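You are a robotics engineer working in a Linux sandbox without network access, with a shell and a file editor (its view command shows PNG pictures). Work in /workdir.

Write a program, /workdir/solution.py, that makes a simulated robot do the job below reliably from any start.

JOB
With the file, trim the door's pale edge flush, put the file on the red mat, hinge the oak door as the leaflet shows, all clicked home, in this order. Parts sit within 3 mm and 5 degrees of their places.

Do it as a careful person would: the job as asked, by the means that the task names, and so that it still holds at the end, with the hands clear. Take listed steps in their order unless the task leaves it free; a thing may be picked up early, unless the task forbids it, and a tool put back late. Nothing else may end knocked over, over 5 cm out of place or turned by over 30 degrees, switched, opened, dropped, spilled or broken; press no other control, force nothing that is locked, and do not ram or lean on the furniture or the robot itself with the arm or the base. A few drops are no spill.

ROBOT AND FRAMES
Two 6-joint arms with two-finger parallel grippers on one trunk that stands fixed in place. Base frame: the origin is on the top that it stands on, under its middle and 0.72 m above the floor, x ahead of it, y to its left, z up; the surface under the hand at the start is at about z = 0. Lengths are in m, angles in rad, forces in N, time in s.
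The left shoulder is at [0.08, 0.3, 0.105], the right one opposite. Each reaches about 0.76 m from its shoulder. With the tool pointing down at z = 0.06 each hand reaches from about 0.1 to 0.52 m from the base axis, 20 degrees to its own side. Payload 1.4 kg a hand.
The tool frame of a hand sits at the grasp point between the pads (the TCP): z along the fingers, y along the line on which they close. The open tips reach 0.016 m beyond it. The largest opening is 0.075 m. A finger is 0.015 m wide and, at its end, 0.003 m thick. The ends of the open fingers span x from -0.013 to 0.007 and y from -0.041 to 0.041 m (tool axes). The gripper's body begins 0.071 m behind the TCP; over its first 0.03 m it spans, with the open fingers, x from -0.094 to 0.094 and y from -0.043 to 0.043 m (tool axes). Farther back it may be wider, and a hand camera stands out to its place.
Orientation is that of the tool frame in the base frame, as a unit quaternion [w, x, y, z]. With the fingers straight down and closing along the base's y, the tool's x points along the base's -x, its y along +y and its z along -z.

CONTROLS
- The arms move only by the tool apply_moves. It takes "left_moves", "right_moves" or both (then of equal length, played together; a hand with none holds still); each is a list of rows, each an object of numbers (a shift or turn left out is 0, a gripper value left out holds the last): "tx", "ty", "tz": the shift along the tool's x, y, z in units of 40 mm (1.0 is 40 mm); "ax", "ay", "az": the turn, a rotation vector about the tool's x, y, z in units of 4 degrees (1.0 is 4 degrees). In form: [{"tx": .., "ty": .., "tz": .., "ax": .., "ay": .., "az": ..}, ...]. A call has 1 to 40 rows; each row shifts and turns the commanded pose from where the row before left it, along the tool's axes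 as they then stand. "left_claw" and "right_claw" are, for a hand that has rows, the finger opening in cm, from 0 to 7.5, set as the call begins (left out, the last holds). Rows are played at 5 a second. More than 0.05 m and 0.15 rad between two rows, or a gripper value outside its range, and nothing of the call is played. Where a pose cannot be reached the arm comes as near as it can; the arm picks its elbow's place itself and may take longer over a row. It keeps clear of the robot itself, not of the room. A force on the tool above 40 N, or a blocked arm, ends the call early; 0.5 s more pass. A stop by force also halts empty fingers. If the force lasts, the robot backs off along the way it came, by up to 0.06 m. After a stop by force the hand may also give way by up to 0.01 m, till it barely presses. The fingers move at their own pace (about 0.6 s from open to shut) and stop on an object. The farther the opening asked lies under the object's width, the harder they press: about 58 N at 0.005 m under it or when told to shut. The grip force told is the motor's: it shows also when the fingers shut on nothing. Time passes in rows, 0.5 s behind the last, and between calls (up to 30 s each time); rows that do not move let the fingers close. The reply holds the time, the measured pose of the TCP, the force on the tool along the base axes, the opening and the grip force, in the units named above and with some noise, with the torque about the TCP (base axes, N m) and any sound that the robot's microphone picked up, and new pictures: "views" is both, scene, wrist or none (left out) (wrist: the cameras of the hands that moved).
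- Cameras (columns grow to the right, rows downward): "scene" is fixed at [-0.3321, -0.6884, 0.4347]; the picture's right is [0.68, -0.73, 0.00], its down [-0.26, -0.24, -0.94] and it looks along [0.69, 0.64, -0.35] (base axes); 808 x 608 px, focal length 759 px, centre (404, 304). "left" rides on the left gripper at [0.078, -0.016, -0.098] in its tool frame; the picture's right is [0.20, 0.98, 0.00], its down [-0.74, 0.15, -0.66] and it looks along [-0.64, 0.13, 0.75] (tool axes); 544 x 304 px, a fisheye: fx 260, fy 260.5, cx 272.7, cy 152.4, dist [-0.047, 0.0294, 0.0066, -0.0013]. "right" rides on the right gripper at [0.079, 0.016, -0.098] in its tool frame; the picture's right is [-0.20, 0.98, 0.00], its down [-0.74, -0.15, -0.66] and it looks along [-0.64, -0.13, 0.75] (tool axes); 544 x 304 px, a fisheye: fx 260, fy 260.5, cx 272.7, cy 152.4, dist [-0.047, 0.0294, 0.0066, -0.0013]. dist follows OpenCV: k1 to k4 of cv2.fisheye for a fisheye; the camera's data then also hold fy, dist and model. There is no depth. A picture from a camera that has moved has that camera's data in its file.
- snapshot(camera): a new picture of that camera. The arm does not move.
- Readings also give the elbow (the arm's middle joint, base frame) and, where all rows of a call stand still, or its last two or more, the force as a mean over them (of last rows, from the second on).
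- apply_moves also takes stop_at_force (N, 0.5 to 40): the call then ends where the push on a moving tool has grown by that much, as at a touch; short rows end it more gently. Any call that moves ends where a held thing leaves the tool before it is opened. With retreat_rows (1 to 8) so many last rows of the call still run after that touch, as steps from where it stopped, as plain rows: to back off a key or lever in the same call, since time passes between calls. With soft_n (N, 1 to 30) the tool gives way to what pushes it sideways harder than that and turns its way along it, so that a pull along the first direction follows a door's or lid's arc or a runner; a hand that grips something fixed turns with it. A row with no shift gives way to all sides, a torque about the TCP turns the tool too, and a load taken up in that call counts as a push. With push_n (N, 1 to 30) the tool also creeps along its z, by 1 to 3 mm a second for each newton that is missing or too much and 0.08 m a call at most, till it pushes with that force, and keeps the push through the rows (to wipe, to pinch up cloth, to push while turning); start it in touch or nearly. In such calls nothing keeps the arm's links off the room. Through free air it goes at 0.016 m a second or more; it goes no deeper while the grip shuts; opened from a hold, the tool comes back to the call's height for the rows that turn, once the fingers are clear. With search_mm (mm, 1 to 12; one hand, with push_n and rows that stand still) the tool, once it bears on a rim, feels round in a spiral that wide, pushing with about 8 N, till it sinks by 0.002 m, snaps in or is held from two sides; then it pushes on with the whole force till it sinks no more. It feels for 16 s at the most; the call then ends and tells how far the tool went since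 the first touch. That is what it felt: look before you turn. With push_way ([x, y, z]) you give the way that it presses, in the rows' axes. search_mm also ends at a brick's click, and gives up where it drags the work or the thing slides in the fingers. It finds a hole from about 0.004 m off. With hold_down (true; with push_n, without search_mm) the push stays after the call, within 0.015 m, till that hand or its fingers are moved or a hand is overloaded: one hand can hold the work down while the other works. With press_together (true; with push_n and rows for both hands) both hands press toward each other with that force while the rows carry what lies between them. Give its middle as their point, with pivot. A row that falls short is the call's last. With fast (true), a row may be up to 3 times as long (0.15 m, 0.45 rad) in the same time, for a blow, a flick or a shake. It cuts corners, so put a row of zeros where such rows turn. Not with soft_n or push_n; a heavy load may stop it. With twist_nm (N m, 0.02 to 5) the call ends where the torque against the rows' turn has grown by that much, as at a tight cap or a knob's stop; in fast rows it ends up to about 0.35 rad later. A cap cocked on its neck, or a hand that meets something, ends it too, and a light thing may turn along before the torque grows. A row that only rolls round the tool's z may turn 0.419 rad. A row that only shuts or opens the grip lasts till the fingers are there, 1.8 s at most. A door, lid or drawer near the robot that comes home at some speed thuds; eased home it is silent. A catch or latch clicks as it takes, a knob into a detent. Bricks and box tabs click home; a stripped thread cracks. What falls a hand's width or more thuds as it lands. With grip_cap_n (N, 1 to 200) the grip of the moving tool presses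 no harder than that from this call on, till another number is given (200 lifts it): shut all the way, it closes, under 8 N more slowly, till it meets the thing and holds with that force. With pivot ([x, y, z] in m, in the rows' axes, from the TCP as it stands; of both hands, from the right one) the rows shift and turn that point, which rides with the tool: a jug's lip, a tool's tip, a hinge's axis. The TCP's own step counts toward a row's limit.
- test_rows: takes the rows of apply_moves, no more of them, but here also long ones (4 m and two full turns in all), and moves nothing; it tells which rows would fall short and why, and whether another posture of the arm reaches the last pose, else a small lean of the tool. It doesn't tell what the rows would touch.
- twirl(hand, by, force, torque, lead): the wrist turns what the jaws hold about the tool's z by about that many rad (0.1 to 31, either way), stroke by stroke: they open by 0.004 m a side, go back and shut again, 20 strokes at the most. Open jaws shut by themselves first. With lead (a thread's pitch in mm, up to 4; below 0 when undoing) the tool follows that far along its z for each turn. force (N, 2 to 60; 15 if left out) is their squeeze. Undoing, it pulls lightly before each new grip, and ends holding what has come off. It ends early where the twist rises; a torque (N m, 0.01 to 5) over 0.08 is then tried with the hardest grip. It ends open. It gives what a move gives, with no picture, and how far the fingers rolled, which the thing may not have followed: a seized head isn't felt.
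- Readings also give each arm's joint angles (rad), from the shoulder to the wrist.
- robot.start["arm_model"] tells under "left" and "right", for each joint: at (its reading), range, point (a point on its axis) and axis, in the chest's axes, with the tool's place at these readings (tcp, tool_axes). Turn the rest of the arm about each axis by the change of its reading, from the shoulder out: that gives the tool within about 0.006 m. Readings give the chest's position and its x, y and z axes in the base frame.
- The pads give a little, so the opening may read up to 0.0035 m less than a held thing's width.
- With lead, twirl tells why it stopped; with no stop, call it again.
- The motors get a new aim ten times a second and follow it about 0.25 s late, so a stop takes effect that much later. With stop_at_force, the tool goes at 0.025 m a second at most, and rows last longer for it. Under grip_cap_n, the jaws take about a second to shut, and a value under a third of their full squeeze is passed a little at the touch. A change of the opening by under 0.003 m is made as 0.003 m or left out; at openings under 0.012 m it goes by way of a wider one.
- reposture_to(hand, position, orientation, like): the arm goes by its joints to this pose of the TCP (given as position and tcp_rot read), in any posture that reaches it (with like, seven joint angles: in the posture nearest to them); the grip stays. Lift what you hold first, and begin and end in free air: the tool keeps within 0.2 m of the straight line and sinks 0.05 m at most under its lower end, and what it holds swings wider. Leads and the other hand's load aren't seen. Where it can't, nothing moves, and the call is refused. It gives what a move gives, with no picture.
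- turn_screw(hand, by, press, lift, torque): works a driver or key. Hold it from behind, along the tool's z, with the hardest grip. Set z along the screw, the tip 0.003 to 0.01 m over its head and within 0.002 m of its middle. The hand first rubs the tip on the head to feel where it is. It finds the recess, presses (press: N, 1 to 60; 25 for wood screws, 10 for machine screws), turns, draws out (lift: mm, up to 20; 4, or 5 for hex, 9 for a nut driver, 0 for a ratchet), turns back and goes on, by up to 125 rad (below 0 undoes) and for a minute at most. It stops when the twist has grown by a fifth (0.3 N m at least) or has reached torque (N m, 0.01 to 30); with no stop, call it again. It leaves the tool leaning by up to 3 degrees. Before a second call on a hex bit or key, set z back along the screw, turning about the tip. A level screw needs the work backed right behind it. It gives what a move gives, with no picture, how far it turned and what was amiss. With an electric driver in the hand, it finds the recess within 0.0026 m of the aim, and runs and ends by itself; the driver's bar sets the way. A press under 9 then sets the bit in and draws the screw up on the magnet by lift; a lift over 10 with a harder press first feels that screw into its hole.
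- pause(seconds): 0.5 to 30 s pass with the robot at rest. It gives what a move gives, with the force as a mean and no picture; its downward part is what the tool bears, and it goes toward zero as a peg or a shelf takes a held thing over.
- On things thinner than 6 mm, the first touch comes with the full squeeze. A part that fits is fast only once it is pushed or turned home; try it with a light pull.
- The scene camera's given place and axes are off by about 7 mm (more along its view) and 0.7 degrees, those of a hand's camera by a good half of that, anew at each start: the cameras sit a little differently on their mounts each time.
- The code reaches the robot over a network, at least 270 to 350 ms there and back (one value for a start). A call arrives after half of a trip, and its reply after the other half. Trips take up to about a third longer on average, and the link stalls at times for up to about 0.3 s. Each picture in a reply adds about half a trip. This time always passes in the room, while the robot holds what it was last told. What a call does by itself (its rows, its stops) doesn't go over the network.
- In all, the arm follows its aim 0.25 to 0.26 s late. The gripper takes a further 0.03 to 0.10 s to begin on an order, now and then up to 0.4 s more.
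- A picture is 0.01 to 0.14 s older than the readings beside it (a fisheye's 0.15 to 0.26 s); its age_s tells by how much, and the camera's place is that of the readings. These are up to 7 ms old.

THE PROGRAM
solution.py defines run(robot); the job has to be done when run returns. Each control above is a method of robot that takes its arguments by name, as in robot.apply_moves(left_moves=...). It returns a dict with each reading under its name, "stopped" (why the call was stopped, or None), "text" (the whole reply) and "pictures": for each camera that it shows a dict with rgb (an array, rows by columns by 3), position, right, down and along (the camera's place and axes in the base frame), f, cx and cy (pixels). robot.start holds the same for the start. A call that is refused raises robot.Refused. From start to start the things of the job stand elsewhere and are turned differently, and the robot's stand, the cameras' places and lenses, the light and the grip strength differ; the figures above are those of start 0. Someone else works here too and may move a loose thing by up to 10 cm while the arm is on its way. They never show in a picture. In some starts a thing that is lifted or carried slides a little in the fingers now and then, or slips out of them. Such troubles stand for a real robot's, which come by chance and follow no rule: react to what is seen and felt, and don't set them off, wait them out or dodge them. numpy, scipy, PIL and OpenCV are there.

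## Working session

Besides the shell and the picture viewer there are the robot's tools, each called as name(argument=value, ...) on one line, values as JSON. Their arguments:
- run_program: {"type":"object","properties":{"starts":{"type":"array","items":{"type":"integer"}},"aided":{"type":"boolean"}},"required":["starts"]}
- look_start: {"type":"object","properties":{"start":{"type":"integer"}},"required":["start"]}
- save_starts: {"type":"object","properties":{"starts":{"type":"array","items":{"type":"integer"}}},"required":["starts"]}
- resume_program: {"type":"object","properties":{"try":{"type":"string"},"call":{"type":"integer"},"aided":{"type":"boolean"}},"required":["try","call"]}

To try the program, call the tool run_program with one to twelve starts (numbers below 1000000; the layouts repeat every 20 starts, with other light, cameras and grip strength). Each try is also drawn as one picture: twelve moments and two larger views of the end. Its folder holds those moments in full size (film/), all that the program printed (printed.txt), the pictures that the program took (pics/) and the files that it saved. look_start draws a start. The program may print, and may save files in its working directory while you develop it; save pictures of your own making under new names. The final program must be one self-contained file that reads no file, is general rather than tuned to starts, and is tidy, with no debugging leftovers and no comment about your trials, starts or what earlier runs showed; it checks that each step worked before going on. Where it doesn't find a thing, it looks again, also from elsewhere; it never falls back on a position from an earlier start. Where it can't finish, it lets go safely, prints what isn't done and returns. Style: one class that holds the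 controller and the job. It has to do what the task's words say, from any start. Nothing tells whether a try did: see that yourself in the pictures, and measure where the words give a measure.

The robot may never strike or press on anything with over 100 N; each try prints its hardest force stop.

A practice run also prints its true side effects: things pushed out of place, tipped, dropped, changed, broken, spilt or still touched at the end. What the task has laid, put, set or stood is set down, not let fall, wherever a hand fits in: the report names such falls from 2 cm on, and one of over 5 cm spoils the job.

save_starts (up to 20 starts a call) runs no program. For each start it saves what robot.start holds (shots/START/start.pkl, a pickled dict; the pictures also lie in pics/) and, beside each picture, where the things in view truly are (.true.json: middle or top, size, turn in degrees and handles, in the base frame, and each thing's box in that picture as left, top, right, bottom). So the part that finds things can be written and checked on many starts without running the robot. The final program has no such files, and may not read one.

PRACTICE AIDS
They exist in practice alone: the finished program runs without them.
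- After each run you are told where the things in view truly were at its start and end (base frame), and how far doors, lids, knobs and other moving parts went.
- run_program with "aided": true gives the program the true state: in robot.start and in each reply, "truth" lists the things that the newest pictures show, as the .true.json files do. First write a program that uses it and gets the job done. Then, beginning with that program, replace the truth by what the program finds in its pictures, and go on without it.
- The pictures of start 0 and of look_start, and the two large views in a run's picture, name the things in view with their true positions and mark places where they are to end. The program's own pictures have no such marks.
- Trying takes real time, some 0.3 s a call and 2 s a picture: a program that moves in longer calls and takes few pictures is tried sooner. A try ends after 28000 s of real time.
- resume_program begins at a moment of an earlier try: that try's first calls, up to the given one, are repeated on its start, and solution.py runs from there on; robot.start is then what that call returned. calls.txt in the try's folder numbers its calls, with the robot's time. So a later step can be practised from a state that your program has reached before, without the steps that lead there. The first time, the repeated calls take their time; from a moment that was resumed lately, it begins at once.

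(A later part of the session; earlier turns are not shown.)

```bash
cd /workdir/dev/src; cat 00_head.py 10_geometry.py 20_pictures.py 30_shapes.py
```

```text
"""Files the oak door's edge band flush, puts the file back and fits hinges, pins and covers.

All places are in the board's frame: its origin lies on the table under the board's middle,
x points away from the robot and y to its left. Lengths are in m.
"""
import re
from types import SimpleNamespace as Record

import cv2
import numpy as np
from scipy.spatial.transform import Rotation

HANDS = ("left", "right")
EX, EY, EZ = np.eye(3)
ROW_UNITS = np.repeat([0.04, np.radians(4)], 3)

# The job board and what is fixed on it.
BOARD_HALF, BOARD_TOP = (0.175, 0.43), 0.018
MAT_Y, MAT_HALF, MAT_TOP = -0.305, (0.17, 0.118), 0.0205
DOOR_X, DOOR_HALF, DOOR_TOP = -0.05, (0.1, 0.15), 0.05
CUP_X, CUP_Y, CUP_RADIUS = 0.0275, 0.085, 0.0176
HOLE_X, HOLE_Y, HOLE_RADIUS = 0.018, 0.024, 0.00255
HOLDERS = {"hinge": ((-0.12, 0.235), (-0.12, 0.335)),
           "pin": ((0, 0.21), (0, 0.255), (0, 0.3), (0, 0.345)),
           "cover": ((0.075, 0.235), (0.075, 0.285))}
BOARD_BOX = ((-0.175, -0.43, 0), (0.175, 0.43, BOARD_TOP))
DOOR_BOX = ((-0.15, -0.15, 0.032), (0.05, 0.15, DOOR_TOP))
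EDGE_X = DOOR_X - DOOR_HALF[0]

# Where the hands look for loose things: first, and then if something is still missing.
NEAR_SPOTS = ((-0.2, -0.04), (-0.2, 0.15), (-0.2, 0.33), (-0.12, 0.46), (0.04, 0.46), (-0.04, 0.28))
FAR_SPOTS = ((0.08, 0.3), (0.06, 0.58), (-0.12, 0.58), (-0.3, 0.14), (-0.07, 0.08), (0.1, 0.08), (0.1, -0.12),
             (-0.07, -0.12), (-0.22, -0.2), (-0.05, -0.32), (-0.2, -0.45))

# Level places where a part can be set down to take it anew.
RESTING_SPOTS = ((-0.09, 0.09), (-0.09, 0), (-0.09, -0.09), (-0.04, 0.04), (-0.055, 0.2), (-0.05, 0.29), (-0.045, 0.385),
                 (0.05, 0.385), (-0.125, 0.285))

# Maps of heights cover this part of the table, a cell for each millimetre.
MAP_CORNER, MAP_SIZE = np.array([-0.55, -0.75]), (1000, 1600)

# On a hinge, from its cup's middle at the flange's underside: the flange's top and the cover's slot.
FLANGE_TOP, SLOT_X, ARM_TOP = 0.003, 0.0392, 0.022

# The leaflet's parts in their order, and where they sit, from the middle of a cup in the door's top.
SEATS = {"hinge": [(0, 0, 0)], "pin": [(HOLE_X - CUP_X, y, FLANGE_TOP) for y in (-HOLE_Y, HOLE_Y)],
         "cover": [(SLOT_X, 0, ARM_TOP)]}

# On the file, from its middle towards its tip: where it is held, and where its weight acts.
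FILE_GRIP, FILE_BALANCE = -0.045, -0.035

# For each kind of thing: its weight (N), and how deep it must have sunk to count as in its hole.
WEIGHTS = {"file": 2.2, "hinge": 0.5, "pin": 0.0, "cover": 0.0}
SUNK = {"hinge": 0.005, "pin": 0.0018, "cover": 0.003}

# The gripper in the tool frame: sections (z, x from, x to, thickness) of a finger, the corner of
# the fingertips that the hand's camera sees, and the point about which a held thing turns.
FINGER = ((0.016, -0.003, 0.006, 0.003), (-0.005, -0.02, 0.006, 0.008), (-0.043, -0.054, 0.006, 0.027),
          (-0.072, -0.085, 0.006, 0.016))
TIP, PINCH = np.array([0.006, 0.0, 0.016]), np.array([0.0, 0.0, 0.011])

# How much wider than a part the fingers open, and the ways in which a held part can shift and turn.
FINGER_ROOM, IN_FINGERS = 0.009, np.array([1, 0, 1, 0, 1, 0])

# The joints: the masses that they carry (kg), their motors' stiffness (N m / rad), the sag of the middle
# four that readings miss (rad / N m), how far friction lets them trail their aim, and half the first one's play.
LINK_MASSES = np.array([1.47, 0.98, 0.47, 0.4, 0.6])
STIFFNESS = np.array([80.0, 80.0, 80.0, 10.0, 10.0, 10.0])
SAG = np.array([0.001, 0.0027, 0.014, 0.03])
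TRAIL = np.radians([0.17, 0.47, 0.42, 0.22, 0.25, 0.25])
PLAY = np.radians(0.12)


# ---------------------------------------------------------------------- geometry
# These take single vectors and poses (4 x 4 matrices) or whole arrays of them.


def turn(vector):
    """Rotation matrix of a rotation vector."""
    vector = np.asarray(vector, float)
    return Rotation.from_rotvec(vector.reshape(-1, 3)).as_matrix().reshape(vector.shape + (3,))


def turn_about(axis, degrees):
    return turn(np.radians(degrees)[..., None] * np.asarray(axis))


def turn_vector(matrix):
    return Rotation.from_matrix(matrix.reshape(-1, 3, 3)).as_rotvec().reshape(matrix.shape[:-1])


def length(vector):
    return np.linalg.norm(vector, axis=-1)


def unit(vector):
    return np.asarray(vector) / (length(vector)[..., None] + 1e-12)


def wrapped(angle):
    return (angle + np.pi) % (2 * np.pi) - np.pi


def pose(position=(0, 0, 0), rotation=np.eye(3)):
    matrix = np.zeros(np.broadcast_shapes(np.shape(position)[:-1], rotation.shape[:-2]) + (4, 4))
    matrix[..., :3, :3], matrix[..., :3, 3], matrix[..., 3, 3] = rotation, position, 1
    return matrix


def inverse(frame):
    back = np.swapaxes(frame[..., :3, :3], -1, -2)
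    return pose(-(back @ frame[..., :3, 3:])[..., 0], back)


def apply(frame, points):
    points = np.asarray(points)
    if points.ndim == 1:
        return frame[..., :3, :3] @ points + frame[..., :3, 3]
    return points @ np.swapaxes(frame[..., :3, :3], -1, -2) + frame[..., None, :3, 3]


def nudged(frame, twist):
    """The frame shifted by twist[:3] and turned about its own origin by twist[3:]."""
    return pose(frame[..., :3, 3] + twist[..., :3], turn(twist[..., 3:]) @ frame[..., :3, :3])


def shifted(frame, shift):
    return pose(frame[..., :3, 3] + shift, frame[..., :3, :3])


def twist_between(first, second):
    rotation = second[..., :3, :3] @ np.swapaxes(first[..., :3, :3], -1, -2)
    return np.concatenate([second[..., :3, 3] - first[..., :3, 3], turn_vector(rotation)], -1)


def squared_up(axes):
    left, _, right = np.linalg.svd(np.asarray(axes, float))
    return left @ right


def heading(frame):
    """The way of a frame's x axis, seen from above (degrees)."""
    return np.degrees(np.arctan2(frame[..., 1, 0], frame[..., 0, 0]))


def tool_pose(position, yaw=0.0, pitch=0.0):
    """Fingers down, the camera looking along yaw, then leant forward by pitch (degrees)."""
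    return pose(position, turn_about(EZ, yaw) @ turn_about(-EY, pitch) @ np.diag([-1.0, 1.0, -1.0]))


def backed_off(tool, distance):
    """The tool raised as steeply as the planes of its fingers allow."""
    closing = tool[..., :3, 1]
    return shifted(tool, distance * unit(EZ - closing[..., 2:] * closing))


def combinations(*choices):
    """A flat array for each list of choices; together they run through all combinations."""
    return [grid.ravel() for grid in np.meshgrid(*choices, indexing="ij")]


def plane_grid(xs, ys, height):
    return np.stack(np.broadcast_arrays(xs[:, None], ys[None, :], height), -1)


def line(first, second, step):
    """Points and tangents along a straight edge."""
    first, second = np.array(first, float), np.array(second, float)
    count = max(1, round(length(second - first) / step))
    share = (np.arange(count) + 0.5) / count
    return first + share[:, None] * (second - first), np.tile(unit(second - first), (count, 1))


def ring(middle, radius, count):
    """Points and tangents round a level circle."""
    angle = np.arange(count) * 2 * np.pi / count
    return (np.asarray(middle) + radius * np.c_[np.cos(angle), np.sin(angle), 0 * angle],
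            np.c_[-np.sin(angle), np.cos(angle), 0 * angle])


def box_entry(eye, rays, low, high):
    """After how many ray lengths each ray from eye enters the box; infinite where it passes by."""
    with np.errstate(all="ignore"):
        first, second = (np.array(low) - eye) / rays, (np.array(high) - eye) / rays
    enter, leave = np.minimum(first, second).max(-1), np.maximum(first, second).min(-1)
    return np.where((enter < leave) & (leave > 0), enter, np.inf)


# ---------------------------------------------------------------------- pictures


def make_view(picture, frame=None):
    if frame is None:
        frame = pose(picture["position"], squared_up(np.array([picture[k] for k in ("right", "down", "along")]).T))
    return Record(rgb=picture["rgb"], frame=frame, dist=picture.get("dist"),
                  focal=np.array([picture["f"], picture.get("fy", picture["f"])]),
                  centre=np.array([picture["cx"], picture["cy"]]))


def project(view, points, frame=None):
    frame = view.frame if frame is None else frame
    local = (np.asarray(points, float) - frame[:3, 3]) @ frame[:3, :3]
    if view.dist is None:
        return local[..., :2] / np.maximum(local[..., 2:], 1e-3) * view.focal + view.centre
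    radius = np.hypot(local[..., 0], local[..., 1]) + 1e-12
    angle = np.minimum(np.arctan2(radius, local[..., 2]), 1.5)
    bent = angle * np.polyval(np.r_[view.dist[::-1], 1], angle * angle)
    return local[..., :2] * (bent / radius)[..., None] * view.focal + view.centre


def sample(image, pixels, border=0, mode=cv2.INTER_LINEAR):
    return cv2.remap(image, np.ascontiguousarray(pixels, np.float32), None, mode, borderValue=border)


def fill_hull(mask, view, points):
    outline = cv2.convexHull(np.round(project(view, points) * 16).astype(np.int32))
    cv2.fillConvexPoly(mask, outline, 1, shift=4)


def redness(rgb):
    """1 on the red mat, 0 on wood and everything else."""
    rgb = rgb.astype(np.float32) + 4
    ratio = (rgb[..., 0] - 2 * rgb[..., 1] + rgb[..., 2]) / rgb.sum(-1)
    return np.clip((ratio - 0.12) / 0.14, 0, 1)


def find_tip(view, guess):
    """The pixel at the very end of a dark finger, if it stands out from what is behind it."""
    corner, zoom = np.round(guess).astype(int) - 24, 4
    patch = view.rgb[corner[1]:corner[1] + 48, corner[0]:corner[0] + 48].astype(np.float32)
    patch = cv2.resize(patch, None, fx=zoom, fy=zoom, interpolation=cv2.INTER_CUBIC)
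    root = patch[-12:].reshape(-1, 3)
    finger = np.median(root[root[:, 0] <= np.percentile(root[:, 0], 20)], 0)
    behind = np.median(patch[:30].reshape(-1, 3), 0) - finger
    if length(behind) < 40:
        return None
    dark = ((patch - finger) @ behind / (behind @ behind) < 0.5).astype(np.uint8)
    _, labels, stats, _ = cv2.connectedComponentsWithStats(dark)
    if len(stats) < 2:
        return None
    rows, columns = np.nonzero(labels == 1 + stats[1:, cv2.CC_STAT_AREA].argmax())
    end = rows < rows.min() + 5
    if rows.min() < 8 or np.ptp(columns[end]) > 36:
        return None
    return (np.array([columns[end].mean(), rows.min()]) + 0.5) / zoom - 0.5 + corner


def board_edges(eye):
    """The edges of door, board and mat that show from eye: points, tangents and tints.

    A tint is the change of colour from an edge's left to its right; it is zero where any change will do.
    """
    near, far, side = DOOR_X - DOOR_HALF[0], DOOR_X + DOOR_HALF[0], DOOR_HALF[1]
    any_change, lighter, off_wood, off_red = np.zeros(3), np.ones(3) / 3, np.array([-1, 0, 1]), np.array([-0.5, 0.5, 0])
    edges = [(line((far, -side, DOOR_TOP), (far, side, DOOR_TOP), 0.004), any_change)]
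    for sign in (1, -1):
        edges.append((line((near, sign * side, DOOR_TOP), (far, sign * side, DOOR_TOP), 0.004), any_change))
        edges.append((ring((CUP_X, sign * CUP_Y, DOOR_TOP), CUP_RADIUS, 24), any_change))
        edges += [(ring((HOLE_X, sign * CUP_Y + y, DOOR_TOP), HOLE_RADIUS, 8), lighter) for y in (HOLE_Y, -HOLE_Y)]
    edges += [(ring((*middle, BOARD_TOP), HOLE_RADIUS, 8), lighter) for middle in HOLDERS["pin"]]
    x, y = BOARD_HALF
    corners = np.array([(x, -0.18, 0), (x, y, 0), (-x, y, 0), (-x, -0.18, 0)])
    for first, second in zip(corners, corners[1:]):
        outside = np.cross(unit(second - first), EZ) @ (eye - first) / eye[2]
        top = line(first + BOARD_TOP * EZ, second + BOARD_TOP * EZ, 0.005)
        edges += [(top, off_wood)] if outside < 0 else [(line(first, second, 0.005), off_wood)]
        edges += [(top, -lighter)] if outside > 0.15 else []
    corners = [(*np.add(corner, (0, MAT_Y)), MAT_TOP) for corner in rectangle(-MAT_HALF[0], *MAT_HALF)]
    edges += [(line(corners[i - 1], corners[i], 0.005), off_red) for i in range(4)]
    points, tangents, tints = (np.vstack(part) for part in zip(*[(*edge, edge[0] * 0 + tint) for edge, tint in edges]))
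    entry = box_entry(eye, points - eye, (near - 0.015, -side - 0.015, 0), (far + 0.015, side + 0.015, 0.056))
    shown = (points[:, 2] == DOOR_TOP) | (entry > 0.985)
    return points[shown], tangents[shown], tints[shown]


def edge_profiles(view, frame, reach):
    """The board's edge points with their normals in the picture, their weights, and the colour change across each.

    The change is sampled in half pixels out to reach; it is negative where the view is blocked.
    """
    points, tangents, tints = board_edges(frame[:3, 3])
    pixels = project(view, points, frame)
    stride = (project(view, points + tangents * 1e-4, frame) - pixels) * 40
    along = unit(stride)
    normals = np.c_[-along[:, 1], along[:, 0]]
    steps = np.arange(-reach - 0.5, reach + 0.75, 0.5)
    spots = pixels[:, None] + steps[None, :, None] * normals[:, None]
    colours = sum(sample(view.smooth, spots + k * along[:, None]) for k in (-1, 0, 1)) / 3
    change = (colours[:, 2:] - colours[:, :-2]) / (cv2.blur(colours, (21, 1))[:, 1:-1] + 12)
    change = np.where(tints.any(1)[:, None], (change @ tints[:, :, None])[..., 0].clip(0), length(change) / 3 ** 0.5)
    change[sample(view.blocked, spots, 1, cv2.INTER_NEAREST)[:, 1:-1] > 0] = -1e-6
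    return points, normals, np.minimum(length(stride) / 4, 1), steps[1:-1], change


def strongest_edges(steps, change, spread):
    """Offset of the likeliest edge in each profile, and whether there is one."""
    rows = np.arange(len(change))
    best = (change * np.exp(-0.5 * (steps / spread) ** 2)).argmax(1)
    for _ in range(2):
        best = np.clip(best, 1, len(steps) - 2)
        best += np.stack([change[rows, best + k] for k in (-1, 0, 1)], 1).argmax(1) - 1
    best = np.clip(best, 1, len(steps) - 2)
    before, peak, after = (change[rows, best + k] for k in (-1, 0, 1))
    offset = steps[best] + 0.25 * np.clip((before - after) / np.minimum(before - 2 * peak + after, -1e-9), -2, 2)
    return offset, (peak > 0.018) & (before >= 0) & (after >= 0) & (peak >= before) & (peak >= after)


def camera_slopes(view, frame, points, normals):
    """How far each edge point moves across its edge for a twist of the camera."""
    pixels = project(view, points, frame)
    shift = np.stack([((pixels - project(view, points + 1e-6 * axis, frame)) * normals).sum(1) / 1e-6
                      for axis in np.eye(3)], 1)
    return np.hstack([shift, np.cross(points - frame[:3, 3], shift)])


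def fit_board(view, doubt, twist, reaches):
    """Moves the camera until the board's edges lie on those of the picture.

    Returns the camera's twist, its remaining doubt and the share of edge points that agree.
    """
    stiffness = np.linalg.inv(doubt)
    for reach in reaches:
        frame = nudged(view.frame, twist)
        points, normals, trust, steps, change = edge_profiles(view, frame, reach + 1)
        offsets, found = strongest_edges(steps, change, reach)
        trust = trust * (change[:, len(steps) // 2] >= 0)
< truncated lines 327-454 >
...-0.0117, 0, 1)]
    pin_grips = [(EY, 0.013, (0, 0, 0.0055), depth, cost) for depth, cost in ((0.0035, 0), (0.0016, 0.4))]
    pin_grips += [(closing, 0.022, (0, 0, -0.001), 0.004, 2) for closing in (EZ, -EZ)]
    pin_grips += [(turn_about(EX, askew) @ EY, 0.015, (0, 0, 0.005), 0.0016, 5) for askew in (-50.0, -30.0, 30.0, 50.0)]
    cover = [prism(rectangle(-0.0182, 0.0182, 0.0079), 0, 0.0073, -1),
             prism(rectangle(-0.01, 0.01, 0.0025), -0.0061, 0, -1)]
    cover_grips = [(closing, width, (0, 0, z), depth, cost + more)
                   for closing, width, cost in ((EY, 0.016, 0), (EX, 0.037, 0.4))
                   for z, depth, more in ((0.0042, 0.0024, 0), (0.0053, 0.0013, 0.5))]
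    along_x = np.array([EY, EZ, EX])
    blade = [(0.1885, 0.0118), (-0.06, 0.0118), (-0.0746, 0.005), (-0.0746, -0.005), (-0.06, -0.0118), (0.1885, -0.0118)]
    file = [prism(blade, -0.0027, 0.0027), prism(circle(0.0073, count=12), -0.086, -0.0746, 1, along_x),
            prism(circle(0.0105, count=12), -0.14, -0.086, -1, along_x),
            prism(circle(0.011, count=12), -0.1885, -0.14, -1, along_x)]
    file_grips = [(closing, 0.025, (FILE_GRIP, 0, 0), 0.0055, 0) for closing in (EY, -EY)]
    return {"file": make_shape("file", file, 100, {0: 2}, 1, file_grips, (-0.078 * EX, 0.028)),
            "hinge": make_shape("hinge", hinge, 160, {0: 2}, 1, hinge_grips),
            "pin": make_shape("pin", pin, 50, {0: 2, 90: 2, 180: 2}, 24, pin_grips),
            "cover": make_shape("cover", cover, 64, {0: 2, 41: 5, 90: 2, 180: 2}, 2, cover_grips)}


def make_gripper():
    """Points on the outside of the shut gripper, the side (1, -1 or 0) to which each one opens, and the room it needs."""
    levels = np.array([16, 13, 10, 6, 1, -5, -13, -22, -32, -43, -57, -72]) / 1000
    z, share, outer, side = combinations(levels, (0, 0.5, 1), (0, 1), (1, -1))
    table = np.array(FINGER)[::-1].T
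    back, front, thick = (np.interp(z, table[0], column) for column in table[1:])
    body = np.c_[tuple(combinations((-0.097, -0.06, -0.025, 0.014), (-0.047, 0, 0.047), (-0.068, -0.1)))]
    wrist = np.c_[tuple(combinations((-0.085, -0.005), (-0.04, 0.04), (-0.15, -0.22)))]
    ways = unit(np.c_[tuple(combinations(*[(-1, 0, 1)] * 3))])
    camera = 0.022 * ways + (0.078, 0, -0.098) + 0.016 * np.sign(ways) * EY
    points = np.vstack([np.c_[back + share * (front - back), side * outer * thick, z], body, wrist, camera])
    return Record(points=points, sides=np.r_[side, np.zeros(len(points) - len(side))],
                  margins=0.04 * np.clip(TIP[2] - 0.01 - points[:, 2] + 0.5 * np.abs(points[:, 0]), 0, None))


def map_cells(points):
    return (points[..., 1::-1] - MAP_CORNER[::-1]) * 1000


def height_under(heights, points):
    cells = np.clip(np.rint(map_cells(points)).astype(np.int32), 0, (MAP_SIZE[1] - 1, MAP_SIZE[0] - 1))
    return heights[cells[..., 1], cells[..., 0]]


def draw_level(heights, outline, height, middle=(0, 0)):
    cells = np.rint(map_cells(np.add(outline, middle)) * 16).astype(np.int32)
    cv2.fillConvexPoly(heights, cv2.convexHull(cells), height, shift=4)


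def make_floor():
    """The heights of table, board and door. Holes are drawn wide, so that their parts fit in with ease."""
    floor = np.zeros(MAP_SIZE, np.float32)
    draw_level(floor, rectangle(-BOARD_HALF[0], *BOARD_HALF), BOARD_TOP)
    draw_level(floor, rectangle(-MAT_HALF[0], *MAT_HALF), MAT_TOP, (0, MAT_Y))
    for x, y in zip(*combinations((-0.1, 0.1), (-0.15, 0.15))):
        draw_level(floor, rectangle(-0.016, 0.016, 0.016), 0.041, (DOOR_X + x, y))
    draw_level(floor, rectangle(-DOOR_HALF[0], *DOOR_HALF), DOOR_TOP, (DOOR_X, 0))
    for y in (CUP_Y, -CUP_Y):
        draw_level(floor, circle(CUP_RADIUS + 0.002), 0.038, (CUP_X, y))
    for middle in HOLDERS["hinge"]:
        draw_level(floor, circle(CUP_RADIUS + 0.002), 0.006, middle)
        draw_level(floor, rectangle(0.053, 0.063, 0.005), 0.026, middle)
    for middle in HOLDERS["pin"]:
        draw_level(floor, circle(0.004), 0.005, middle)
    for middle in HOLDERS["cover"]:
        draw_level(floor, rectangle(-0.012, 0.012, 0.004), 0.011, middle)
    return floor


def widened(heights, cells):
    return cv2.dilate(heights, cv2.getStructuringElement(cv2.MORPH_ELLIPSE, (2 * cells + 1,) * 2))


def gap_under(heights, points):
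    return (points[..., 2] - height_under(heights, points)).min(-1)


def dropped(shape, frames, floor):
    """The part's poses, raised or lowered until it touches the floor."""
    return shifted(frames, -gap_under(floor, apply(frames, shape.corners))[..., None] * EZ)


def laid_file(shape, spot, yaw, floor):
    """The pose in which the file comes to rest over spot."""
    frames = pose(spot, turn_about(EZ, yaw) @ turn_about(EY, np.arange(-20, 20, 0.25)))
    frames = shifted(frames, -gap_under(floor, apply(frames, shape.outline))[:, None] * EZ)
    return frames[apply(frames, FILE_BALANCE * EX)[:, 2].argmin()]


def filing_contact(yaw):
    """The point of the blade, just beyond the fingers, that bears on the door's edge."""
    ahead = 0.006 + (0.004 + 0.003 * np.abs(np.sin(np.radians(yaw)))) / np.cos(np.radians(yaw))
    return np.stack(np.broadcast_arrays(FILE_GRIP + ahead, -0.0125 * np.sign(yaw), -0.003), -1)


def filing_pose(y, yaw):
    """The file with its tip a little raised, on the edge at y or as near to that as it can go without running off."""
    last = DOOR_HALF[1] - 0.022
    edge = np.stack(np.broadcast_arrays(EDGE_X, np.sign(yaw) * np.minimum(np.sign(yaw) * y, last), DOOR_TOP), -1)
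    return pose(edge, turn_about(EZ, yaw) @ turn_about(EY, -3.5)) @ pose(-filing_contact(yaw))


# ---------------------------------------------------------------------- fitting shapes to pictures


def make_window(view, spot, radius, boxes=(BOARD_BOX, DOOR_BOX)):
    """What a view shows round spot, as a plain camera would see it: edge maps at three blurs.

    A map holds the way to the paler side, as long as the edge is sure, and how far the sight reaches.
    """
    eye, focal = view.frame[:3, 3], 300.0
    along = unit(spot - eye)
    right = unit(np.cross(view.frame[:3, 1], along))
    frame = pose(eye, np.c_[right, np.cross(along, right), along])
    half = int(min(focal * radius / length(spot - eye), 160)) + 6
    steps = np.arange(-half, half + 1) / focal
    rays = plane_grid(steps, steps, 1.0).transpose(1, 0, 2) @ frame[:3, :3].T
    pixels = project(view, eye + rays)
    colours = sample(view.rgb, pixels, mode=cv2.INTER_CUBIC).astype(np.float32)
    light = cv2.GaussianBlur(colours, (0, 0), 5) + 12
    reach = np.min([box_entry(eye, rays, *box) for box in boxes], 0).clip(0, 2) + 0.001 if boxes else 2
    free = 1 - cv2.dilate(sample(view.gripper, pixels, 1, cv2.INTER_NEAREST), np.ones((5, 5), np.uint8))
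    maps = []
    for blur in (3.0, 1.7, 0.9):
        smooth = cv2.GaussianBlur(colours, (0, 0), blur)
        slope = (cv2.Scharr(smooth, -1, 1, 0) + 1j * cv2.Scharr(smooth, -1, 0, 1)) * (blur + 1) / 16 / light
        way = np.sqrt((slope ** 2).mean(-1))
        way *= np.where((way * slope[..., 2].conj()).real < 0, -1, 1) * free
        way /= cv2.dilate(np.abs(way), np.ones((int(3 * blur) | 3,) * 2, np.uint8)) + 0.05
        maps.append(np.dstack([way.real, way.imag, reach * free]).astype(np.float32))
    return Record(back=inverse(frame), focal=focal, half=half, maps=maps, colours=colours)


def edge_match(shape, window, frames, level):
    """For each pose of the part: the length of its edges that the window confirms, and of those in sight (mm)."""
    local = (window.back @ frames).astype(np.float32)
    way = unit(-(apply(local, shape.middle)[:, None] @ local[:, :3, :3])[:, 0])
    rows = shape.table[np.rint(np.degrees(np.arccos(way[:, 2].clip(-1, 1))) / 10).astype(int),
                       np.rint(np.degrees(np.arctan2(way[:, 1], way[:, 0])) / 10).astype(int) % 36]
    rows = rows[:, ::1 if level else 2]
    points, across = apply(local, rows[..., :3]), rows[..., 3:6] @ local[:, :2, :3].transpose(0, 2, 1)
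    found = sample(window.maps[level], points[..., :2] * (window.focal / points[..., 2:]) + window.half)
    along = found[..., 0] * across[..., 0] + found[..., 1] * across[..., 1]
    along = np.where(rows[..., 7] > 0, np.maximum(along, 0), np.abs(along))
    weights = rows[..., 6] * (points[..., 2] < found[..., 2]) * (1 if level else 2)
    return (weights * along ** 3 / (found[..., 0] ** 2 + found[..., 1] ** 2 + 1e-6)).sum(1), weights.sum(1)


def fit_score(shape, windows, frames, level):
    return sum(np.dot((1, -0.3), edge_match(shape, window, frames, level)) for window in windows)


def best_turn(shape, view, pivot, axis, frame, angles, boxes=()):
    """The one of the angles (degrees) about axis through pivot that suits the view best, that pose and its share."""
    frames = pose(pivot, turn_about(axis, angles)) @ shifted(frame, -pivot)
    middles = apply(frames, shape.middle)
    windows = [make_window(view, middles.mean(0), shape.radius + length(np.ptp(middles, axis=0)) / 2, boxes)]
    best = np.argmax(sum(fit_score(shape, windows, frames, level) for level in (1, 2)) - 0.3 * np.abs(angles).clip(0, 30))
    return angles[best], frames[best], fit_score(shape, windows, frames[[best]], 2)[0] / shape.table[..., 6].sum(-1).mean()


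def rest_cost(shape, frames, floor):
    """Counts against poses that sink into the floor, float over it, lean or are upside down."""
    gap = gap_under(floor, apply(frames, shape.corners)) * 1000
    lean = np.degrees(np.arccos((frames[:, 2, :3] @ shape.ups.T).max(1).clip(-1, 1)))
    faults = 2 * np.clip(-gap - 1, 0, 8) + np.clip(gap - 1, 0, 6) + np.minimum(lean / 3, 3) + 2 * (frames[:, 2, 2] < -0.9)
    return shape.radius * 80 * faults


def fit_shape(shape, windows, frames, cost, random, freedom=np.ones(6), stages=((0, 40), (1, 14), (2, 5), (2, 2))):
    """Climbs from the best of these poses to the one that suits the windows; returns it and its score."""
    for stage, (level, keep) in enumerate(stages):
        scores = fit_score(shape, windows, frames, level) - cost(frames)
        best = np.argsort(-scores)[:keep]
        frames, scores, brood = frames[best], scores[best], 160 // len(best) + 4
        for _ in range(8):
            sizes = 0.003 * 0.55 ** stage * random.uniform(0.3, 1, (len(frames), brood, 1)) ** 2
            twists = random.normal(size=(len(frames), brood, 6)) * sizes * np.repeat([1, 1.2 / shape.radius], 3)
            twists[:, ::2] *= (1, 1, 0, 0, 0, 1)
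            middles = frames @ pose(shape.middle)
            tried = (nudged(middles[:, None], twists * freedom) @ pose(-shape.middle)).reshape(-1, 4, 4)
            results = (fit_score(shape, windows, tried, level) - cost(tried)).reshape(-1, brood)
            better = results.max(1) > scores
            frames[better] = tried[np.arange(len(frames)) * brood + results.argmax(1)][better]
            scores = np.maximum(scores, results.max(1))
    return frames[scores.argmax()], scores.max()


def rest_guesses(shape, rest, spot, spread, count, floor, random):
    """Poses in which the part might lie within spread of spot."""
    leans = random.normal(size=(count, 3)) * (0.28, 0.28, 0) * (random.random((count, 1)) < 0.5)
    rotations = turn_about(EZ, random.uniform(0, 360, count)) @ turn(leans) @ rest
    middles = spot + random.uniform(-spread, spread, (count, 3))
    return dropped(shape, pose(middles - rotations @ shape.middle, rotations), floor)


def levelled(shape, frame):
    """A fitted pose without the small lean that a fit leaves; a round part's y axis is laid level."""
    if len(shape.twins) > 2:
        side = unit(np.cross(frame[:3, 2], EZ))
        frame = pose(frame[:3, 3], np.c_[np.cross(side, frame[:3, 2]), side, frame[:3, 2]])
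    ups = shape.ups @ frame[:3, :3].T
    lean = np.cross(ups[ups[:, 2].argmax()], EZ)
    if length(lean) > 0.003 / (shape.radius + 0.004):
        return frame
    return nudged(frame @ pose(shape.middle), np.r_[0, 0, 0, lean]) @ pose(-shape.middle)


def in_sight(view, spots):
    """Whether neither the gripper nor the board hides these spots from the view."""
    eye, spots = view.frame[:3, 3], np.asarray(spots)
    hidden = sample(view.gripper, project(view, spots).reshape((1, 1, 2) if spots.ndim == 1 else (len(spots), -1, 2)),
                    1, cv2.INTER_NEAREST).reshape(spots.shape[:-1])
    return (hidden == 0) & unblocked(eye, spots)


def unblocked(eyes, spots):
    return np.minimum(box_entry(eyes, spots - eyes, *BOARD_BOX), box_entry(eyes, spots - eyes, *DOOR_BOX)) > 1


def grid_colours(view, grid):
    """The logarithms of the colours that the view shows on a grid, and where it shows them."""
    colours = np.log(cv2.GaussianBlur(sample(view.smooth, project(view, grid)), (0, 0), 1.1) + 12)
    return colours, in_sight(view, grid) & (length(grid - view.frame[:3, 3]) < 0.42)


def file_marks(view, grid):
    """How much darker, and how much greyer, than both its sides each point of the grid is; and whether it shows."""
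    colours, seen = grid_colours(view, grid)
    disc = cv2.getStructuringElement(cv2.MORPH_ELLIPSE, (19, 19))
    marks = [cv2.morphologyEx(image * seen, cv2.MORPH_BLACKHAT, disc)
             for image in (colours[..., 0], colours[..., 0] - colours[..., 2])]
    return np.dstack([marks[0].clip(0, 1), (2 * marks[1]).clip(0, 1), np.ones(seen.shape, np.float32)]) * seen[..., None]


def ridge_heights(view, ys):
    """How much a pale line stands out along the door's near edge at each of ys, and whether the view can tell."""
    edge, steps = np.stack(np.broadcast_arrays(EDGE_X, ys, DOOR_TOP), 1), np.arange(-0.0035, 0.0061, 0.0005)
    sight = unit(edge - view.frame[:3, 3])
    grid = edge[:, None] + steps[:, None] * unit(np.cross(sight, EY))[:, None]
    light = np.log(cv2.blur(sample(view.smooth, project(view, grid))[..., 1], (1, 5)) + 8)
    before, behind = np.minimum.accumulate(light, 1), np.minimum.accumulate(light[:, ::-1], 1)[:, ::-1]
    free = in_sight(view, grid - 0.01 * sight[:, None]).all(1) & (sight[:, 0] > 0.27)
    return (light - np.maximum(before, behind))[:, 4:-5].max(1), cv2.erode(np.uint8(free), np.ones((9, 1)))[:, 0] > 0


def blobs(view, grid, shade):
    """Small pale or dark patches on the grid that are less brown than wood, as (strength, spot)."""
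    colours, seen = grid_colours(view, grid)
    image = shade * (colours[..., 2] if shade > 0 else colours.mean(2))
    around = np.maximum(*(cv2.morphologyEx(image, cv2.MORPH_OPEN, np.ones(size)) for size in ((27, 1), (1, 27))))
    if seen.sum() < 100:
        return []
    brown = colours[..., 0] - colours[..., 2]
    neutral = np.clip((max(np.percentile(brown[seen], 90), 0.45) - brown - 0.06) / 0.1, 0, 1)
    strength = cv2.GaussianBlur((image - around) * neutral * cv2.erode(np.uint8(seen), None), (0, 0), 2 - shade / 2)
    peaks = (strength == cv2.dilate(strength, np.ones((9, 9)))) & (strength > 0.08)
    return list(zip(strength[peaks], grid[peaks]))
```

```bash
cd /workdir/dev/src; sed -n 138,163p 20_pictures.py; sed -n 1,106p 30_shapes.py
```

```text
        offsets, found = strongest_edges(steps, change, reach)
        trust = trust * (change[:, len(steps) // 2] >= 0)
        slopes, begun = camera_slopes(view, frame, points, normals), twist
        for _ in range(5):
            miss = slopes @ (twist - begun) - offsets
            weights = 3 * found * trust / (1 + (5 * miss / reach) ** 2) ** 2
            normal = slopes.T @ (slopes * weights[:, None]) + stiffness
            twist = twist - np.linalg.solve(normal, slopes.T @ (weights * miss) + stiffness @ twist)
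    agree = trust[found & (np.abs(miss) < 0.7)].sum() / max(trust.sum(), 20)
    return twist, np.linalg.inv(normal), agree


def rough_twists(view, doubt, random):
    """A few camera twists that lay the board's edges near strong edges of the picture."""
    points, normals, trust, steps, change = edge_profiles(view, view.frame, 60)
    slopes, root = camera_slopes(view, view.frame, points, normals), np.linalg.cholesky(doubt)
    strength = (trust[:, None] * change ** 2 / (change ** 2 + 0.05 ** 2)).astype(np.float32)
    draws = random.normal(size=(3000, 6))
    for blur, scatter in ((10, 0.3), (6, 0.15), (4, 0.07), (2, 0.03)):
        blurred = cv2.GaussianBlur(strength, (6 * blur + 1, 1), blur)
        columns = np.clip((draws @ root.T @ slopes.T - steps[0]) * 2, 0, len(steps) - 1).astype(int)
        scores = blurred[np.arange(len(points)), columns].sum(1) - 0.3 * (draws ** 2).sum(1)
        best = draws[np.argsort(-scores)[:40]]
        draws = np.repeat(best, 40, 0) + scatter * random.normal(size=(1600, 6))
    return best[::10] @ root.T


# ---------------------------------------------------------------------- the shapes of things


def rectangle(x_from, x_to, half_width):
    return [(x_to, half_width), (x_from, half_width), (x_from, -half_width), (x_to, -half_width)]


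def circle(radius, x=0.0, count=20):
    return ring((x, 0, 0), radius, count)[0][:, :2]


def prism(outline, low, high, shade=0, axes=np.eye(3)):
    """A convex solid along the third of axes; its shade is 1 if it is pale, -1 if it is dark and 0 if it mirrors."""
    bottom, top = (np.c_[outline, np.full(len(outline), z)] @ axes for z in (low, high))
    normals = np.vstack([unit(np.cross(np.roll(top, -1, 0) - top, axes[2])), axes[2], -axes[2]])
    edges = [line(rim[i - 1], rim[i], 0.002) for rim in (bottom, top) for i in range(len(rim))]
    rims = sum(len(points) for points, _ in edges)
    edges += [line(first, second, 0.002) for first, second in zip(bottom, top)]
    points, tangents = (np.vstack(part) for part in zip(*edges))
    return Record(normals=normals, offsets=(normals * np.vstack([top, top[0], bottom[0]])).sum(1),
                  points=points, tangents=tangents, corners=np.vstack([bottom, top]), shade=shade,
                  sharp=(np.arange(len(points)) < rims) | (len(outline) < 12))


def front_of(solids, points, way):
    """For sight lines through points, along way to the eye: how far ahead the nearest surface is, and its shade."""
    ahead, shade = np.full(len(points), -np.inf), np.zeros(len(points))
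    for solid in solids:
        slopes = solid.normals @ way + 1e-12
        steps = (solid.offsets - points @ solid.normals.T) / slopes
        enter, leave = steps[:, slopes < 0].max(1), steps[:, slopes > 0].min(1)
        nearer = (enter < leave) & (leave > ahead)
        ahead[nearer], shade[nearer] = leave[nearer], solid.shade
    return ahead, shade


def edge_table(solids, count, middle, radius):
    """For each way of looking, in steps of 10 degrees, count points within radius of middle on the edges that show.

    A row holds the point, the way across the edge to its paler side, the length that it stands
    for (mm), and whether the paler side is known.
    """
    points, tangents = np.vstack([s.points for s in solids]), np.vstack([s.tangents for s in solids])
    near = length(points - middle) <= radius
    points, tangents, sharp = points[near], tangents[near], np.concatenate([solid.sharp for solid in solids])[near]
    table = np.zeros((19, 36, count, 8), np.float32)
    for row, column in np.ndindex(19, 36):
        way = turn_about(EZ, 10.0 * column) @ turn_about(EY, 10.0 * row + 0.1) @ EZ
        across = np.cross(tangents, way)
        (first, shade), (second, other) = (front_of(solids, points + side * 1e-4 * unit(across), way) for side in (1, -1))
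        rim = np.minimum(first, second) < -0.01
        shown = (np.maximum(first, second) < np.where(sharp, 0.0008, 0.002)) & (sharp | rim)
        weights = 2 * length(across) * shown * np.where(rim | (shade != other), 1, np.where(shade < 0, 0.15, 0.6))
        picked = np.searchsorted(np.cumsum(weights), (np.arange(count) + 0.5) / count * weights.sum())
        table[row, column] = np.c_[points, unit(across) * np.where(shade < other, -1, 1)[:, None],
                                   np.full(len(points), weights.sum() / count), shade != other][picked]
    return table


def make_grips(choices, turns):
    """Tool poses, with their widths and costs, on a part that looks the same in so many turns about z.

    A choice gives the line that the fingers close on, the width, the point between the pads, how far
    the tips reach beyond it, and a cost; the tool may stand at any angle round that line.
    """
    frames = []
    for closing, _, middle, depth, _ in choices:
        along = np.eye(3)[np.flatnonzero(closing == 0)[-1]]
        angles = np.arange(0.0, 360 / turns if abs(closing[2]) == 1 else 360, 4.0)
        rotations = turn_about(closing, angles) @ np.c_[np.cross(closing, along), closing, along]
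        frames.append(pose(middle, rotations) @ pose((0.3 * depth - 0.0015, 0, depth - TIP[2])))
    widths, costs = (np.repeat([choice[i] for choice in choices], [len(some) for some in frames]) for i in (1, 4))
    return Record(frames=np.concatenate(frames), widths=widths, costs=costs)


def make_shape(name, solids, count, rests, turns, grips, focus=None):
    """A kind of thing, which looks the same in so many turns about z.

    The keys of rests are the angles about x in which it can lie, the values the cost of leaving it so on its way.
    Focus is the middle and radius of the piece that is sought in pictures, if that is not all of it.
    """
    corners, costs = np.vstack([solid.corners for solid in solids]), list(rests.values())
    rests, twins = turn_about(EX, np.array(list(rests), float)), turn_about(EZ, np.arange(turns) * 360.0 / turns)
    middle, radius = focus or ((corners.min(0) + corners.max(0)) / 2, length(np.ptp(corners, axis=0)) / 2)
    return Record(name=name, solids=solids, table=edge_table(solids, count, middle, radius), corners=corners,
                  outline=np.vstack([corners] + [solid.points[::6] for solid in solids]),
                  middle=middle, radius=radius,
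                  rests=rests, rest_costs=costs, ups=(rests[:, 2] @ twins).reshape(-1, 3), twins=pose(rotation=twins),
                  grips=make_grips(grips, turns))


def make_shapes():
    """Each part's origin lies on the face that it is seated with."""
    flange = [(0.018, 0.017), (-0.001, 0.032), (-0.0185, 0.032), (-0.0185, -0.032), (-0.001, -0.032), (0.018, -0.017)]
    hinge = [prism(circle(0.017), -0.011, 0), prism(flange, 0, 0.0026),
             prism(rectangle(-0.0128, 0.011, 0.0104), 0.0026, FLANGE_TOP, -1),
             prism(rectangle(-0.0036, 0.0085, 0.006), FLANGE_TOP, 0.0126),
             prism(rectangle(0.0085, 0.069, 0.0075), 0.008, ARM_TOP - 0.0002),
             prism(rectangle(SLOT_X - 0.0102, SLOT_X + 0.0105, 0.003), ARM_TOP - 0.0002, ARM_TOP),
             prism(circle(0.0035, 0.0635, 12), ARM_TOP - 0.0002, ARM_TOP)]
    hinge_grips = [(closing, 0.015, (x, 0, 0.016), 0.005, cost)
                   for closing in (EY, -EY) for x, cost in ((0.017, 0), (0.024, 0.4), (0.034, 1.5))]
    pin = [prism(circle(0.0065), 0, 0.0095, 1), prism(circle(0.0022, count=12), -0.0117, 0, 1)]
    pin_grips = [(EY, 0.013, (0, 0, 0.0055), depth, cost) for depth, cost in ((0.0035, 0), (0.0016, 0.4))]
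    pin_grips += [(closing, 0.022, (0, 0, -0.001), 0.004, 2) for closing in (EZ, -EZ)]
```

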